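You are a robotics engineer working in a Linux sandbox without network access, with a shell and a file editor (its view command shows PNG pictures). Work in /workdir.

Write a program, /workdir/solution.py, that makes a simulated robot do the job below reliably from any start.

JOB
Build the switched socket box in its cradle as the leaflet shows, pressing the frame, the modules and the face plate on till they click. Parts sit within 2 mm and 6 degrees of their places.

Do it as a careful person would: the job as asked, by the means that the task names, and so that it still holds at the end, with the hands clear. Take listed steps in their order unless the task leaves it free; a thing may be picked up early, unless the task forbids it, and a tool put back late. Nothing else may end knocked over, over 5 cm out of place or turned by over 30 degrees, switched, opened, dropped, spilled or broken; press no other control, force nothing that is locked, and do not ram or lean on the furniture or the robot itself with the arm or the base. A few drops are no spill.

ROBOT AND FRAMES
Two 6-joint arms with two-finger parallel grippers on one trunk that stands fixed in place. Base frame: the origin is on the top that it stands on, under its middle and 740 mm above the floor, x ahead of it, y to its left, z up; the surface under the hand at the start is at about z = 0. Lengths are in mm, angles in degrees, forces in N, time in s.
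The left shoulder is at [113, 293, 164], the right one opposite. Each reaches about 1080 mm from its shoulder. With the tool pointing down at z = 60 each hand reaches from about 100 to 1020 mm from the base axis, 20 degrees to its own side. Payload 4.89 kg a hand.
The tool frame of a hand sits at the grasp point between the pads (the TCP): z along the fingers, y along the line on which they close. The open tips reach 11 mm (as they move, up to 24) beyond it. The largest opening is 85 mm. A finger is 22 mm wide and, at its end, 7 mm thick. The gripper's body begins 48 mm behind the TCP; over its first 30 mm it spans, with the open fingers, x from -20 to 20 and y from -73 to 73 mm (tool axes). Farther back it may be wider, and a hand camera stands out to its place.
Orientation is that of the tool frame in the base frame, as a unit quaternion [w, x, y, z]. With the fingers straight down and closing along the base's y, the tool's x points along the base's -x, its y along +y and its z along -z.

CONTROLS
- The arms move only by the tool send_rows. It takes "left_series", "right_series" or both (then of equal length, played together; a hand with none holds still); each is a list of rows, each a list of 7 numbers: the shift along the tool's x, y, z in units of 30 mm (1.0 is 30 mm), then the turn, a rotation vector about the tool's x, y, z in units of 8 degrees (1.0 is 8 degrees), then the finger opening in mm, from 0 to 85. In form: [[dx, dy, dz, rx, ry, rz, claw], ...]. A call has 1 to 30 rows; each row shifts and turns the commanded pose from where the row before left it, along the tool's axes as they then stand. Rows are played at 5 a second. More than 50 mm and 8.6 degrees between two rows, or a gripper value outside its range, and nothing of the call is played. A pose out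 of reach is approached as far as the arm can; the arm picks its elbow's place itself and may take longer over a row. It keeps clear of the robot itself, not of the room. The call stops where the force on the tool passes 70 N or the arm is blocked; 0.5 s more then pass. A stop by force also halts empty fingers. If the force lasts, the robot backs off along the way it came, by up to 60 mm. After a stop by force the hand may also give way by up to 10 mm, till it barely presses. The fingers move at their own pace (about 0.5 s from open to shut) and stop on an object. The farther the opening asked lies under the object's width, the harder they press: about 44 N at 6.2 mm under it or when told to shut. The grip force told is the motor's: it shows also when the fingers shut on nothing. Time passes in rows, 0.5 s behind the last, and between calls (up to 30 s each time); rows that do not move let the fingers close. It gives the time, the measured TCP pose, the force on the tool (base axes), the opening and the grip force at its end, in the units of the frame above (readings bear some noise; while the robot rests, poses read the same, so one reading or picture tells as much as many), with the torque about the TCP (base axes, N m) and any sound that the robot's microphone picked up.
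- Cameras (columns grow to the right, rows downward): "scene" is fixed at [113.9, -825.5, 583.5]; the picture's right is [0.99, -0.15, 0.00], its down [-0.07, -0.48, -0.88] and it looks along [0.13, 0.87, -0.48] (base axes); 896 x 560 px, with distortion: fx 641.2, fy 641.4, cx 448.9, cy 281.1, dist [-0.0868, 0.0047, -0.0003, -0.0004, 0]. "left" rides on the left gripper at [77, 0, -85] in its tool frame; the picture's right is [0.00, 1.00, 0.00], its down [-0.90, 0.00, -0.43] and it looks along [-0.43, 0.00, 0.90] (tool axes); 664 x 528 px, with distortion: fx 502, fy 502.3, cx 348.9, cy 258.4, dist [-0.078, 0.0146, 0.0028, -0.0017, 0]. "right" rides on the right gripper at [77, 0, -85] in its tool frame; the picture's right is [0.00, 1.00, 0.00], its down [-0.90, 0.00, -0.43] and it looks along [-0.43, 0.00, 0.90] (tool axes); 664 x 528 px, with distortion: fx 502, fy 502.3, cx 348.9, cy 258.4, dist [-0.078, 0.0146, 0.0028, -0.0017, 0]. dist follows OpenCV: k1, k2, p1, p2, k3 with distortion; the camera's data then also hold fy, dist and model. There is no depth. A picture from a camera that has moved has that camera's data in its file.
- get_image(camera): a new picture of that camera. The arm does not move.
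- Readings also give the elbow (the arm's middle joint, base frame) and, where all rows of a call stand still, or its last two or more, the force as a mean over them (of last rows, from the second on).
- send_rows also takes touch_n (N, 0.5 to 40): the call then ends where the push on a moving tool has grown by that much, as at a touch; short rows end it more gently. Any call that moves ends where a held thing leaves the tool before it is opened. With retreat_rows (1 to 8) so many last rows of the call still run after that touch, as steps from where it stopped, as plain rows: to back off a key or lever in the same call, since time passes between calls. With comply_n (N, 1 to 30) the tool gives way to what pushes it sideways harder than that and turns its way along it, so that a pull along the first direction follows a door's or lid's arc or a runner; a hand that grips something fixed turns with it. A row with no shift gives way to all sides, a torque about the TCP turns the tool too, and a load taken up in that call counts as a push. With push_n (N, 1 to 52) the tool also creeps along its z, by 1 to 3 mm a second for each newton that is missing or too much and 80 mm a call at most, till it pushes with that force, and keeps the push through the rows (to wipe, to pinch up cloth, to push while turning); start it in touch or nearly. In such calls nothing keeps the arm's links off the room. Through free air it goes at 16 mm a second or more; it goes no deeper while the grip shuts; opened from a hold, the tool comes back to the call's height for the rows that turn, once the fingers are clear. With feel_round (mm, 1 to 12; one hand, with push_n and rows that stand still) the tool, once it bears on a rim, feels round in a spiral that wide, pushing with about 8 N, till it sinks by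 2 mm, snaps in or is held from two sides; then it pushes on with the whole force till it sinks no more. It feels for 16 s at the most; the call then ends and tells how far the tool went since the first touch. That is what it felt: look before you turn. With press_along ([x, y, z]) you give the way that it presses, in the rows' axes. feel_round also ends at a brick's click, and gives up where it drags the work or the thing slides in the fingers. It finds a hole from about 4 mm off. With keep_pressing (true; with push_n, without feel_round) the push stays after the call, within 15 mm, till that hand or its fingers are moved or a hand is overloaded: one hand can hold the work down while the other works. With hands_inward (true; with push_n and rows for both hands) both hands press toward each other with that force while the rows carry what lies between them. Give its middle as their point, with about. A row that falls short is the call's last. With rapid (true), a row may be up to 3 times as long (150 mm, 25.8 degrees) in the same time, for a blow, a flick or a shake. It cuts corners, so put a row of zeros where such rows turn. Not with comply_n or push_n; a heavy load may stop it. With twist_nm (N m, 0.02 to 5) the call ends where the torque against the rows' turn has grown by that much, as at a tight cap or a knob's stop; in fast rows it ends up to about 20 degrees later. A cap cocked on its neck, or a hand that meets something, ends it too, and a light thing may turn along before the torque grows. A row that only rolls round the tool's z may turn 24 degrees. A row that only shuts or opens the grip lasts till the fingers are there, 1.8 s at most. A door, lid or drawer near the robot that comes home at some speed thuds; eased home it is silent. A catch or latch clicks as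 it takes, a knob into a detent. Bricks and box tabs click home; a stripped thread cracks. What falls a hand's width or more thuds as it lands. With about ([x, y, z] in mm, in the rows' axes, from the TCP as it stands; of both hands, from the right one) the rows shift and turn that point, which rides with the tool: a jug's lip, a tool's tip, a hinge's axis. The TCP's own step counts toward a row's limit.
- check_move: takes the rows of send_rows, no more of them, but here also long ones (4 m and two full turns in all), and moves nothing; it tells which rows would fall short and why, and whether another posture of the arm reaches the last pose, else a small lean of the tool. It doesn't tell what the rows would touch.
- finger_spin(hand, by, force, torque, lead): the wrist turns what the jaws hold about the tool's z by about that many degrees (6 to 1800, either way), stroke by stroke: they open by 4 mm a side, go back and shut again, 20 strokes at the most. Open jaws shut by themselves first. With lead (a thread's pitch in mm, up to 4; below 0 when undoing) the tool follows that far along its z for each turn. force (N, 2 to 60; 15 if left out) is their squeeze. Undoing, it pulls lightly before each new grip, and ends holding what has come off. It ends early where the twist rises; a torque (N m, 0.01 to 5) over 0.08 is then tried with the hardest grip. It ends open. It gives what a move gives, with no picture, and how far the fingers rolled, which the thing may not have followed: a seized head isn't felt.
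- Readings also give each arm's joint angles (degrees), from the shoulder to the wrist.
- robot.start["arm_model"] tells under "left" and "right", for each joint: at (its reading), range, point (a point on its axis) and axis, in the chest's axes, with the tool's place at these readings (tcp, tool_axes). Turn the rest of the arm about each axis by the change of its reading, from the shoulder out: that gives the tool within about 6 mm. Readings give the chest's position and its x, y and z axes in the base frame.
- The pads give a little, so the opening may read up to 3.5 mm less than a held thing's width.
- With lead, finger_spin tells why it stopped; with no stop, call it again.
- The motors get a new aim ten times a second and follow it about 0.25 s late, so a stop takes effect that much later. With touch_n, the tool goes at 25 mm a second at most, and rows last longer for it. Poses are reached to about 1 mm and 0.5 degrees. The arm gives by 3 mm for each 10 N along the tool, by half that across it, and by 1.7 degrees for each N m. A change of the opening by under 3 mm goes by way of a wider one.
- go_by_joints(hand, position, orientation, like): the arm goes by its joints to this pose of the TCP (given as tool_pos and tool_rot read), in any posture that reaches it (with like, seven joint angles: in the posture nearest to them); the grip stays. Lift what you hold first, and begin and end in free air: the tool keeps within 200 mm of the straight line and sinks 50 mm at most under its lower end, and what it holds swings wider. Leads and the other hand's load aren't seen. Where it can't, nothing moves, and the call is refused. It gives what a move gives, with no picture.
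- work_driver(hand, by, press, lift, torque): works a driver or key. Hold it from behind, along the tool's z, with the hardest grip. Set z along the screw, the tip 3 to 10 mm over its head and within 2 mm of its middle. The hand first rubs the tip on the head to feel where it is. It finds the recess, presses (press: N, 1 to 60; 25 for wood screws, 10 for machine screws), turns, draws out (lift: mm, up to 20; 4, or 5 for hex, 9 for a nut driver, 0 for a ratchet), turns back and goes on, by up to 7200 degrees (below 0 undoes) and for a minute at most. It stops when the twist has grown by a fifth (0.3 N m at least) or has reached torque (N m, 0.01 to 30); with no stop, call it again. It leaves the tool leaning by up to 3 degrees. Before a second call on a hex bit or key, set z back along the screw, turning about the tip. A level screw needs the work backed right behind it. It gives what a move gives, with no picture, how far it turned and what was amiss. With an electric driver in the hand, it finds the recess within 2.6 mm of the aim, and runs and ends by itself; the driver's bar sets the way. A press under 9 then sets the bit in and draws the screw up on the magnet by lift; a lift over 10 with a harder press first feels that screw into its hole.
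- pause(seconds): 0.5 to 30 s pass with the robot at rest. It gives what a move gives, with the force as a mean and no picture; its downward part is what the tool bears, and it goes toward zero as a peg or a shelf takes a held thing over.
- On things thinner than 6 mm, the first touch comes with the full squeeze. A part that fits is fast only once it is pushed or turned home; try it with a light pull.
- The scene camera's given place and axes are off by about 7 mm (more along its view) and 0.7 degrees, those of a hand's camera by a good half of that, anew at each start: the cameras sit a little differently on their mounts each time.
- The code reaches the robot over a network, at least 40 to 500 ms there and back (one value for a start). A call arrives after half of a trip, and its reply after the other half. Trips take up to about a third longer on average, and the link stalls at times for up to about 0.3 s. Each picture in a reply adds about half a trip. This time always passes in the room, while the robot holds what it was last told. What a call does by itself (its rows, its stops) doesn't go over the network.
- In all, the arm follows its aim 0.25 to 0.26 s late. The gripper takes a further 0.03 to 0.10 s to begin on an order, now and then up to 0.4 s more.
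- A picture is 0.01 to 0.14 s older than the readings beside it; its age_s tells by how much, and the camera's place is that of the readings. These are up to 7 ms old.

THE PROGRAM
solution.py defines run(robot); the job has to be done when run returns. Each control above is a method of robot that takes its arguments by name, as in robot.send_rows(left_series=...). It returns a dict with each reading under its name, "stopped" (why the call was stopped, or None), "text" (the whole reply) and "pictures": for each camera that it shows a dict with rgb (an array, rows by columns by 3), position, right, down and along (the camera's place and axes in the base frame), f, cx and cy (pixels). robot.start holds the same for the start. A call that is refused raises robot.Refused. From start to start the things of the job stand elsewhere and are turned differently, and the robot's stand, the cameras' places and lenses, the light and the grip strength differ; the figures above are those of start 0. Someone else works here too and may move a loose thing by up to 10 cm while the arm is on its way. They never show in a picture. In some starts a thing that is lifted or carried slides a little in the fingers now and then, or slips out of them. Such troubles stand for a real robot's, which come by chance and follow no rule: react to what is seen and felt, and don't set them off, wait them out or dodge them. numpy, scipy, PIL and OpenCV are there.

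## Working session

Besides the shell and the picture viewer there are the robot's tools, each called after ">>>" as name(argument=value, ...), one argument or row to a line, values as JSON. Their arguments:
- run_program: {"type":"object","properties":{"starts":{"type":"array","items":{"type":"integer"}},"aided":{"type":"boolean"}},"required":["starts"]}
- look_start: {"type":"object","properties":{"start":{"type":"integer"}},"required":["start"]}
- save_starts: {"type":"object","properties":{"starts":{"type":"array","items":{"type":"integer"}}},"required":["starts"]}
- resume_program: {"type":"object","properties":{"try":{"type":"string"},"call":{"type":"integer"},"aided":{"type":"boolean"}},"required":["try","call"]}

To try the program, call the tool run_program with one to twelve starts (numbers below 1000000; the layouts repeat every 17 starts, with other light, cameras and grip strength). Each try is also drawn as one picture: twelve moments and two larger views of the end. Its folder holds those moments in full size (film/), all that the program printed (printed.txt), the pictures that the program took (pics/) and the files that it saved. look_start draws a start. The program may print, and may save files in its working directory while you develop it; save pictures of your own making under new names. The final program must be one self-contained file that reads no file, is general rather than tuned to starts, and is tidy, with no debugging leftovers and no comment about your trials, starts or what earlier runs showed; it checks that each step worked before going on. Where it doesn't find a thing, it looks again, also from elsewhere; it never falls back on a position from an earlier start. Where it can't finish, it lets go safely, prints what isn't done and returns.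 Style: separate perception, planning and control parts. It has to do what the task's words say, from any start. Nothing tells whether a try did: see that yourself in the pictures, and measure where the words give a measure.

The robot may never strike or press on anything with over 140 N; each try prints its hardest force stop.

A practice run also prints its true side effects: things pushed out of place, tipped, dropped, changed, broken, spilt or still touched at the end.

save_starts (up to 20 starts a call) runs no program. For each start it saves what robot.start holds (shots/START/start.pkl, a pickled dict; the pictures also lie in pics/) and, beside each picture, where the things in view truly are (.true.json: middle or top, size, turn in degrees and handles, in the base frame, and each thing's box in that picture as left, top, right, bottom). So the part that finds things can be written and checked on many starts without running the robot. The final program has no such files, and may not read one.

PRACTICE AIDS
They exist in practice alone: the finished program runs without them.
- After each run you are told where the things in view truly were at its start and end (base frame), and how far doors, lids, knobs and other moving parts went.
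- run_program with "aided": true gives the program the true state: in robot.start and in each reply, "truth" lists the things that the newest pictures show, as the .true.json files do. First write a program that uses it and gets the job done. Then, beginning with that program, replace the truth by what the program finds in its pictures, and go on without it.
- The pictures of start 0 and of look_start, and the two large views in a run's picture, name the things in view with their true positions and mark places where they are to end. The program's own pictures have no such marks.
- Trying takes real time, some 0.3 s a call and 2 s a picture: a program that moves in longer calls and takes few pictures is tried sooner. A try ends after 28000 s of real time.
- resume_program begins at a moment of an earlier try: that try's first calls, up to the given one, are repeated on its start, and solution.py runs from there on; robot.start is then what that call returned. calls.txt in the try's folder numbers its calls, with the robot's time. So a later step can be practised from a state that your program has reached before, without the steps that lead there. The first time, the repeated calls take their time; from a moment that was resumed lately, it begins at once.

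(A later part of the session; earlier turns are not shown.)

>>> run_program(
  starts=[223,224,226,228,229,233,234,235,237,240],
  aided=true,
)

```text
start 223: the program ran to its end; ended at 935 s after 605 calls; force stops 0; side effects: none; picture: runs/023_start223/film.png
truly, at the start (base frame, mm): green terminal block middle [365.0, 289.0, 8.0], turned 4.0 degrees; black cord entry middle [368.0, -154.0, 18.0], turned -170.0 degrees; black cord entry middle [189.0, 169.0, 9.0], turned -126.0 degrees; grey mounting frame middle [355.0, 165.0, 23.0], turned -90.0 degrees; outlet module middle [141.0, -261.0, 14.0], turned 39.0 degrees; red switch module middle [263.0, -399.0, 15.0], turned -63.0 degrees; red switch module middle [195.0, 37.0, 15.0], turned 8.0 degrees; outlet module middle [410.0, -72.0, 23.0], turned 23.0 degrees; face plate middle [355.0, -287.0, 17.0], turned -90.0 degrees; socket leaflet middle [606.0, 36.0, 133.0], turned -86.0 degrees; red connector middle [540.0, 430.0, 7.0], turned -179.0 degrees; blue lead plug middle [543.0, -480.0, 8.0], turned 179.0 degrees; red lead plug middle [543.0, 470.0, 8.0], turned -178.0 degrees; blue connector middle [540.0, -520.0, 7.0], turned 180.0 degrees; red lead middle [387.0, 451.0, 3.0]; yellow connector middle [520.0, 505.0, 7.0], turned 172.0 degrees
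truly, at the end (base frame, mm): green terminal block middle [287.0, -25.0, 20.0], turned -90.0 degrees; black cord entry middle [256.0, -53.0, 30.0], turned 89.0 degrees; black cord entry middle [257.0, 3.0, 30.0], turned -90.0 degrees; grey mounting frame middle [283.0, -26.0, 46.0], turned -89.0 degrees; outlet module middle [141.0, -261.0, 14.0], turned 39.0 degrees; red switch module middle [263.0, -399.0, 15.0], turned -63.0 degrees; red switch module middle [195.0, 37.0, 15.0], turned 8.0 degrees; outlet module middle [410.0, -72.0, 23.0], turned 23.0 degrees; face plate middle [355.0, -287.0, 17.0], turned -90.0 degrees; folded blue t-shirt middle [107.0, -770.0, 31.0], turned -89.0 degrees; folded blue t-shirt middle [110.0, -766.0, 10.0], turned -91.0 degrees
Setback: the frame has slipped out of the fingers.
Setback: no frame is to be found.
Setback: no frame is to be found.
Setback: no frame is to be found.
Setback: no frame is to be found.
Not fitted: frame, switch, switch, outlet, outlet, face plate.

start 224: the program ran to its end; ended at 2690 s after 1743 calls; force stops 0; side effects: none; picture: runs/023_start224/film.png
truly, at the start (base frame, mm): green terminal block middle [191.0, -159.0, 8.0], turned 47.0 degrees; black cord entry middle [359.0, -37.0, 18.0], turned -82.0 degrees; black cord entry middle [191.0, 94.0, 9.0], turned -73.0 degrees; grey mounting frame middle [355.0, 115.0, 23.0], turned -90.0 degrees; outlet module middle [207.0, -320.0, 14.0], turned 5.0 degrees; red switch module middle [423.0, -50.0, 24.0], turned 121.0 degrees; red switch module middle [325.0, -169.0, 24.0], turned -163.0 degrees; outlet module middle [432.0, -161.0, 23.0], turned 48.0 degrees; face plate middle [415.0, -262.0, 17.0],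 turned 92.0 degrees; socket leaflet middle [595.0, -42.0, 133.0], turned -89.0 degrees; socket work board middle [330.0, -75.0, 10.0], turned -90.0 degrees; socket back shell middle [285.0, -75.0, 27.0], turned -90.0 degrees; blue lead middle [387.0, -550.0, 3.0]; blue lead plug middle [543.0, -530.0, 8.0], turned 179.0 degrees; blue connector middle [540.0, -570.0, 7.0], turned 180.0 degrees; green lead plug middle [523.0, -610.0, 8.0], turned 180.0 degrees
truly, at the end (base frame, mm): black cord entry middle [256.0, -47.0, 30.0], turned -90.0 degrees; black cord entry middle [257.0, -103.0, 30.0], turned 90.0 degrees; grey mounting frame middle [286.0, -75.0, 43.0], turned -90.0 degrees; outlet module middle [287.0, -115.0, 55.0], turned 88.0 degrees; red switch module middle [286.0, -86.0, 43.0], turned -90.0 degrees; red switch module middle [286.0, -64.0, 43.0], turned -90.0 degrees; outlet module middle [286.0, -42.0, 42.0], turned 90.0 degrees; face plate middle [415.0, -262.0, 17.0], turned 92.0 degrees; folded blue t-shirt middle [107.0, -820.0, 31.0], turned -89.0 degrees
Setback: the frame has slipped out of the fingers.
Setback: the frame has slipped out of the fingers.
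Setback: the switch has slipped out of the fingers.
Setback: the switch is not in its place.
Setback: the outlet has slipped out of the fingers.
Setback: the outlet has slipped out of the fingers.
Setback: no outlet is to be found.
Setback: no outlet is to be found.
Setback: no outlet is to be found.
Setback: no outlet is to be found.
Not fitted: outlet, face plate.

start 226: the program ran to its end; ended at 947 s after 661 calls; force stops 0; side effects: none; picture: runs/023_start226/film.png
truly, at the start (base frame, mm): green terminal block middle [344.0, 123.0, 17.0], turned 76.0 degrees; black cord entry middle [393.0, 9.0, 18.0], turned -67.0 degrees; grey mounting frame middle [355.0, 265.0, 23.0], turned -90.0 degrees; outlet module middle [206.0, -114.0, 14.0], turned 45.0 degrees; red switch module middle [332.0, -110.0, 24.0], turned -19.0 degrees; red switch module middle [394.0, 149.0, 24.0], turned -173.0 degrees; face plate middle [211.0, -297.0, 8.0], turned -123.0 degrees; blue lead plug middle [543.0, -380.0, 8.0], turned 179.0 degrees; socket leaflet middle [602.0, 17.0, 133.0], turned -89.0 degrees; blue connector middle [540.0, -420.0, 7.0], turned 180.0 degrees; green lead plug middle [523.0, -460.0, 8.0], turned 180.0 degrees; red connector middle [540.0, 530.0, 7.0], turned -179.0 degrees; green connector middle [520.0, -500.0, 7.0], turned 169.0 degrees; blue lead middle [387.0, -400.0, 3.0]; red lead plug middle [543.0, 570.0, 8.0], turned -178.0 degrees; black lead plug middle [583.0, -565.0, 8.0], turned 180.0 degrees
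truly, at the end (base frame, mm): folded blue t-shirt middle [107.0, -670.0, 31.0], turned -89.0 degrees
Setback: the frame has slipped out of the fingers.
Setback: no frame is to be found.
Setback: no frame is to be found.
Setback: no frame is to be found.
Setback: no frame is to be found.
Not fitted: frame, switch, switch, outlet, outlet, face plate.

start 228: the program ran to its end; ended at 420 s after 296 calls; force stops 0; side effects: none; picture: runs/023_start228/film.png
truly, at the start (base frame, mm): green terminal block middle [207.0, 17.0, 8.0], turned -79.0 degrees; black cord entry middle [126.0, 213.0, 9.0], turned 101.0 degrees; black cord entry middle [152.0, 172.0, 9.0], turned -133.0 degrees; grey mounting frame middle [355.0, 265.0, 23.0], turned -90.0 degrees; outlet module middle [425.0, -134.0, 23.0], turned -179.0 degrees; red switch module middle [304.0, -201.0, 24.0], turned 166.0 degrees; red switch module middle [431.0, -25.0, 24.0], turned 179.0 degrees; outlet module middle [132.0, -103.0, 14.0], turned 139.0 degrees; face plate middle [410.0, 66.0, 17.0], turned -34.0 degrees; red connector middle [540.0, 530.0, 7.0], turned -179.0 degrees; red lead plug middle [543.0, 570.0, 8.0], turned -178.0 degrees; yellow connector middle [520.0, 605.0, 7.0], turned 172.0 degrees; blue lead plug middle [543.0, -380.0, 8.0], turned 179.0 degrees; socket leaflet middle [609.0, 86.0, 133.0], turned -92.0 degrees; yellow lead plug middle [523.0, 645.0, 8.0], turned 180.0 degrees; blue connector middle [540.0, -420.0, 7.0], turned 180.0 degrees
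truly, at the end (base frame, mm): green terminal block middle [287.0, 75.0, 25.0], turned -90.0 degrees; black cord entry middle [256.0, 48.0, 38.0], turned -90.0 degrees; black cord entry middle [257.0, 103.0, 34.0], turned -90.0 degrees; grey mounting frame middle [285.0, 76.0, 48.0], turned -91.0 degrees; outlet module middle [425.0, -134.0, 23.0], turned -179.0 degrees; red switch module middle [308.0, 108.0, 59.0], turned 122.0 degrees; red switch module middle [171.0, 91.0, 15.0], turned -80.0 degrees; outlet module middle [132.0, -103.0, 14.0], turned 139.0 degrees; face plate middle [410.0, 66.0, 17.0], turned -34.0 degrees; blue lead middle [387.0, -400.0, 3.0]; blue lead plug middle [543.0, -380.0, 8.0], turned 179.0 degrees; green lead middle [367.0, -480.0, 3.0]; blue connector middle [540.0, -420.0, 7.0], turned 180.0 degrees; green lead plug middle [523.0, -460.0, 8.0], turned 180.0 degrees; green connector middle [520.0, -500.0, 7.0], turned 169.0 degrees; black lead middle [427.0, -585.0, 3.0]
Setback: the frame has slipped out of the fingers.
Setback: the switch has slipped out of the fingers.
Setback: the switch is not in its place.
Setback: the hand met something on its way in.
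Setback: the box no longer stands where it was.
Setback: the back shell is not to be seen.
Setback: the back shell is not to be seen.
Not fitted: switch, switch, outlet, outlet, face plate.

start 229: the program ran to its end; ended at 829 s after 546 calls; force stops 0; side effects: none; picture: runs/023_start229/film.png
truly, at the start (base frame, mm): green terminal block middle [449.0, 60.0, 8.0], turned -92.0 degrees; black cord entry middle [196.0, 171.0, 9.0], turned 12.0 degrees; black cord entry middle [226.0, -56.0, 18.0], turned 25.0 degrees; grey mounting frame middle [355.0, 165.0, 23.0], turned -90.0 degrees; outlet module middle [465.0, -6.0, 14.0], turned -96.0 degrees; red switch module middle [393.0, 26.0, 24.0], turned 134.0 degrees; red switch module middle [348.0, -343.0, 15.0], turned -135.0 degrees; outlet module middle [422.0, -240.0, 23.0], turned -150.0 degrees; face plate middle [420.0, -139.0, 17.0], turned -16.0 degrees; socket leaflet middle [618.0, -3.0, 133.0], turned -90.0 degrees; blue lead plug middle [543.0, -480.0, 8.0], turned 179.0 degrees; blue connector middle [540.0, -520.0, 7.0], turned 180.0 degrees; green lead plug middle [523.0, -560.0, 8.0], turned 180.0 degrees; socket work board middle [330.0, -25.0, 10.0], turned -90.0 degrees; green connector middle [520.0, -600.0, 7.0], turned 169.0 degrees; socket back shell middle [285.0, -25.0, 27.0], turned -90.0 degrees
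truly, at the end (base frame, mm): black cord entry middle [256.0, -53.0, 30.0], turned -90.0 degrees; black cord entry middle [256.0, 3.0, 30.0], turned -90.0 degrees; grey mounting frame middle [280.0, -47.0, 46.0], turned -115.0 degrees; folded blue t-shirt middle [107.0, -770.0, 31.0], turned -89.0 degrees; folded blue t-shirt middle [110.0, -766.0, 10.0], turned -91.0 degrees
Setback: the frame has slipped out of the fingers.
Setback: no frame is to be found.
Setback: no frame is to be found.
Setback: no frame is to be found.
Setback: no frame is to be found.
Not fitted: frame, switch, switch, outlet, outlet, face plate.

start 233: the program ran to its end; ended at 1239 s after 687 calls; force stops 0; side effects: none; picture: runs/023_start233/film.png
truly, at the start (base frame, mm): green terminal block middle [136.0, -18.0, 8.0], turned 122.0 degrees; black cord entry middle [363.0, 46.0, 18.0], turned 94.0 degrees; black cord entry middle [292.0, 193.0, 18.0], turned -11.0 degrees; grey mounting frame middle [305.0, 115.0, 23.0], turned -90.0 degrees; outlet module middle [225.0, 19.0, 23.0], turned -142.0 degrees; red switch module middle [142.0, -241.0, 10.0], turned 179.0 degrees; red switch module middle [312.0, -97.0, 24.0], turned 119.0 degrees; outlet module middle [419.0, -65.0, 10.0], turned 25.0 degrees; face plate middle [290.0, -322.0, 17.0], turned 93.0 degrees; socket leaflet middle [555.0, -83.0, 133.0], turned -94.0 degrees; blue lead plug middle [493.0, -530.0, 8.0], turned 179.0 degrees; blue connector middle [490.0, -570.0, 7.0], turned 180.0 degrees; socket work board middle [280.0, -75.0, 10.0], turned -90.0 degrees; green lead plug middle [473.0, -610.0, 8.0], turned 180.0 degrees; red connector middle [490.0, 380.0, 7.0], turned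 -179.0 degrees; socket back shell middle [235.0, -75.0, 27.0], turned -90.0 degrees
truly, at the end (base frame, mm): green terminal block middle [241.0, -76.0, 25.0], turned 90.0 degrees; black cord entry middle [209.0, -103.0, 30.0], turned -90.0 degrees; black cord entry middle [209.0, -48.0, 30.0], turned 90.0 degrees; grey mounting frame middle [235.0, -76.0, 47.0], turned -90.0 degrees; outlet module middle [225.0, 19.0, 23.0], turned -142.0 degrees; red switch module middle [184.0, -87.0, 28.0], turned -178.0 degrees; red switch module middle [97.0, -57.0, 10.0], turned 68.0 degrees; outlet module middle [419.0, -65.0, 10.0], turned 25.0 degrees; face plate middle [290.0, -322.0, 17.0], turned 93.0 degrees; socket back shell middle [238.0, -76.0, 32.0], turned -90.0 degrees; socket work board middle [280.0, -75.0, 10.0], turned -90.0 degrees; folded blue t-shirt middle [57.0, -820.0, 31.0], turned -89.0 degrees; folded blue t-shirt middle [60.0, -816.0, 10.0], turned -91.0 degrees; red lead middle [337.0, 401.0, 3.0]
Setback: the frame has slipped out of the fingers.
Setback: no frame is to be found.
Setback: no frame is to be found.
Setback: no frame is to be found.
Setback: the switch has slipped out of the fingers.
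Setback: the switch is not in its place.
Setback: something is in the way of the switch.
Setback: the switch is not in its place.
Setback: the hand met something on its way in.
Setback: the hand met something on its way in.
Not fitted: switch, switch, outlet, outlet, face plate.

start 234: the program ran to its end; ended at 717 s after 474 calls; force stops 0; side effects: none; picture: runs/023_start234/film.png
truly, at the start (base frame, mm): green terminal block middle [369.0, 4.0, 17.0], turned -103.0 degrees; black cord entry middle [306.0, 235.0, 9.0], turned -17.0 degrees; grey mounting frame middle [355.0, 115.0, 23.0], turned -90.0 degrees; outlet module middle [430.0, -296.0, 23.0], turned 123.0 degrees; red switch module middle [174.0, -291.0, 15.0], turned -75.0 degrees; red switch module middle [318.0, -393.0, 15.0], turned 134.0 degrees; outlet module middle [111.0, -107.0, 14.0], turned 53.0 degrees; face plate middle [393.0, -153.0, 17.0], turned 102.0 degrees; blue lead plug middle [543.0, -530.0, 8.0], turned 179.0 degrees; blue connector middle [540.0, -570.0, 7.0], turned 180.0 degrees; socket leaflet middle [607.0, -41.0, 133.0], turned -89.0 degrees; socket back shell middle [285.0, -75.0, 27.0], turned -90.0 degrees; green lead plug middle [523.0, -610.0, 8.0], turned 180.0 degrees; socket work board middle [330.0, -75.0, 10.0], turned -90.0 degrees; green connector middle [520.0, -650.0, 7.0], turned 169.0 degrees; black lead plug middle [584.0, -715.0, 8.0], turned 180.0 degrees
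truly, at the end (base frame, mm): black cord entry middle [256.0, -47.0, 30.0], turned -90.0 degrees; black cord entry middle [257.0, -102.0, 30.0], turned 90.0 degrees; grey mounting frame middle [285.0, -75.0, 43.0], turned -90.0 degrees; outlet module middle [282.0, -108.0, 55.0], turned -90.0 degrees; red switch module middle [285.0, -86.0, 43.0], turned 90.0 degrees; red switch module middle [285.0, -64.0, 43.0], turned 90.0 degrees; outlet module middle [285.0, -42.0, 42.0], turned 90.0 degrees; face plate middle [393.0, -153.0, 17.0], turned 102.0 degrees
Setback: the frame has slipped out of the fingers.
Setback: the frame has slipped out of the fingers.
Setback: the switch has slipped out of the fingers.
Setback: the switch has slipped out of the fingers.
Setback: the outlet has slipped out of the fingers.
Setback: the outlet has slipped out of the fingers.
Setback: something is in the way of the outlet.
Setback: the outlet has slipped out of the fingers.
Setback: the arm found no way to its parking place.
Setback: the arm found no way to its parking place.
Setback: the arm found no way to its parking place.
Setback: the arm found no way to its parking place.
Setback: the arm found no way to its parking place.
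Not fitted: outlet, face plate.

start 235: the program ran to its end; ended at 985 s after 670 calls; force stops 0; side effects: none; picture: runs/023_start235/film.png
truly, at the start (base frame, mm): green terminal block middle [324.0, -218.0, 17.0], turned -11.0 degrees; black cord entry middle [193.0, 250.0, 9.0], turned -139.0 degrees; black cord entry middle [205.0, 336.0, 9.0], turned -7.0 degrees; grey mounting frame middle [355.0, 165.0, 23.0], turned -90.0 degrees; outlet module middle [206.0, -320.0, 14.0], turned 138.0 degrees; red switch module middle [197.0, -190.0, 15.0], turned -134.0 degrees; red switch module middle [374.0, -153.0, 24.0], turned -88.0 degrees; outlet module middle [313.0, -293.0, 23.0], turned 132.0 degrees; face plate middle [386.0, -298.0, 17.0], turned 90.0 degrees; socket leaflet middle [607.0, -66.0, 133.0], turned -94.0 degrees; green lead plug middle [523.0, -560.0, 8.0], turned 180.0 degrees; blue connector middle [540.0, -520.0, 7.0], turned 180.0 degrees; green connector middle [520.0, -600.0, 7.0], turned 169.0 degrees; blue lead plug middle [543.0, -480.0, 8.0], turned 179.0 degrees; black lead plug middle [583.0, -665.0, 8.0], turned 180.0 degrees; black connector middle [580.0, -705.0, 7.0], turned 169.0 degrees
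truly, at the end (base frame, mm): green terminal block middle [287.0, -26.0, 20.0], turned 90.0 degrees; black cord entry middle [257.0, 3.0, 30.0], turned -90.0 degrees; black cord entry middle [257.0, -53.0, 30.0], turned -90.0 degrees; grey mounting frame middle [293.0, -24.0, 46.0], turned -82.0 degrees; outlet module middle [206.0, -320.0, 14.0], turned 138.0 degrees; red switch module middle [197.0, -190.0, 15.0], turned -134.0 degrees; outlet module middle [313.0, -293.0, 23.0], turned 132.0 degrees; face plate middle [386.0, -298.0, 17.0], turned 90.0 degrees; folded blue t-shirt middle [107.0, -770.0, 31.0], turned -89.0 degrees; folded blue t-shirt middle [110.0, -766.0, 10.0], turned -91.0 degrees
Setback: the frame has slipped out of the fingers.
Setback: no frame is to be found.
Setback: no frame is to be found.
Setback: no frame is to be found.
Setback: no frame is to be found.
Not fitted: frame, switch, switch, outlet, outlet, face plate.

start 237: the program ran to its end; ended at 434 s after 249 calls; force stops 0; side effects: none; picture: runs/023_start237/film.png
truly, at the start (base frame, mm): green terminal block middle [137.0, -214.0, 8.0], turned -160.0 degrees; black cord entry middle [282.0, 154.0, 18.0], turned 158.0 degrees; black cord entry middle [139.0, -130.0, 9.0], turned -4.0 degrees; grey mounting frame middle [305.0, 65.0, 23.0], turned -90.0 degrees; outlet module middle [372.0, -220.0, 23.0], turned -65.0 degrees; red switch module middle [329.0, -46.0, 24.0], turned -26.0 degrees; red switch module middle [339.0, -141.0, 24.0], turned -112.0 degrees; outlet module middle [404.0, -142.0, 14.0], turned -151.0 degrees; face plate middle [346.0, -408.0, 16.0], turned -59.0 degrees; socket leaflet middle [564.0, -126.0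, 133.0], turned -91.0 degrees; blue connector middle [490.0, -620.0, 7.0], turned 180.0 degrees; blue lead plug middle [493.0, -580.0, 8.0], turned 179.0 degrees; green lead plug middle [473.0, -660.0, 8.0], turned 180.0 degrees; green connector middle [470.0, -700.0, 7.0], turned 169.0 degrees; black lead plug middle [534.0, -765.0, 8.0], turned 180.0 degrees; black connector middle [530.0, -805.0, 7.0], turned 169.0 degrees
truly, at the end (base frame, mm): green terminal block middle [236.0, -124.0, 20.0], turned -90.0 degrees; black cord entry middle [206.0, -153.0, 30.0], turned 90.0 degrees; black cord entry middle [206.0, -96.0, 30.0], turned 90.0 degrees; grey mounting frame middle [243.0, -127.0, 48.0], turned -89.0 degrees; outlet module middle [372.0, -220.0, 23.0], turned -65.0 degrees; red switch module middle [329.0, -46.0, 24.0], turned -26.0 degrees; red switch module middle [339.0, -141.0, 24.0], turned -112.0 degrees; outlet module middle [404.0, -142.0, 14.0], turned -151.0 degrees; face plate middle [346.0, -408.0, 16.0], turned -59.0 degrees; red lead middle [337.0, 351.0, 3.0]; folded blue t-shirt middle [57.0, -870.0, 31.0], turned -89.0 degrees; folded blue t-shirt middle [60.0, -866.0, 10.0], turned -91.0 degrees; red connector middle [490.0, 330.0, 7.0], turned -179.0 degrees; yellow connector middle [470.0, 405.0, 7.0], turned 172.0 degrees; red lead plug middle [493.0, 370.0, 8.0], turned -178.0 degrees; yellow lead plug middle [473.0, 445.0, 8.0], turned 180.0 degrees
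Setback: the frame has slipped out of the fingers.
Setback: the arm found no way to its parking place.
Setback: the arm found no way to its parking place.
Setback: the arm found no way to its parking place.
Setback: the arm found no way to its parking place.
Not fitted: frame, switch, switch, outlet, outlet, face plate.

start 240: the program ran to its end; ended at 1092 s after 741 calls; force stops 0; side effects: none; picture: runs/023_start240/film.png
truly, at the start (base frame, mm): green terminal block middle [365.0, 289.0, 8.0], turned 4.0 degrees; black cord entry middle [368.0, -154.0, 18.0], turned -170.0 degrees; black cord entry middle [189.0, 169.0, 9.0], turned -126.0 degrees; grey mounting frame middle [355.0, 165.0, 23.0], turned -90.0 degrees; outlet module middle [141.0, -261.0, 14.0], turned 39.0 degrees; red switch module middle [263.0, -399.0, 15.0], turned -63.0 degrees; red switch module middle [195.0, 37.0, 15.0], turned 8.0 degrees; outlet module middle [410.0, -72.0, 23.0], turned 23.0 degrees; face plate middle [355.0, -287.0, 17.0], turned -90.0 degrees; socket leaflet middle [606.0, 36.0, 133.0], turned -86.0 degrees; blue lead plug middle [543.0, -480.0, 8.0], turned 179.0 degrees; blue connector middle [540.0, -520.0, 7.0], turned 180.0 degrees; socket work board middle [330.0, -25.0, 10.0], turned -90.0 degrees; red connector middle [540.0, 430.0, 7.0], turned -179.0 degrees; socket back shell middle [285.0, -25.0, 27.0], turned -90.0 degrees; green lead plug middle [523.0, -560.0, 8.0], turned 180.0 degrees
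truly, at the end (base frame, mm): black cord entry middle [256.0, -53.0, 30.0], turned 90.0 degrees; black cord entry middle [257.0, 3.0, 30.0], turned -90.0 degrees; grey mounting frame middle [285.0, -25.0, 43.0], turned -90.0 degrees; outlet module middle [284.0, -58.0, 42.0], turned 90.0 degrees; red switch module middle [285.0, -36.0, 43.0], turned -91.0 degrees; red switch module middle [285.0, -14.0, 43.0], turned 90.0 degrees; outlet module middle [286.0, 8.0, 42.0], turned 90.0 degrees; face plate middle [285.0, -25.0, 47.0], turned -91.0 degrees; socket back shell middle [285.0, -25.0, 27.0], turned -90.0 degrees; socket work board middle [330.0, -25.0, 10.0], turned -90.0 degrees
Setback: the frame has slipped out of the fingers.
Setback: no frame is to be found.
Setback: the switch has slipped out of the fingers.
Setback: something is in the way of the switch.
Setback: the switch is not in its place.
Setback: the switch has slipped out of the fingers.
Setback: the fingers met something at the switch.
Setback: the fingers met something at the switch.
Setback: the switch has slipped out of the fingers.
Setback: the outlet has slipped out of the fingers.
Setback: the outlet has slipped out of the fingers.
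Setback: the face plate has slipped out of the fingers.
The socket box is built.
```

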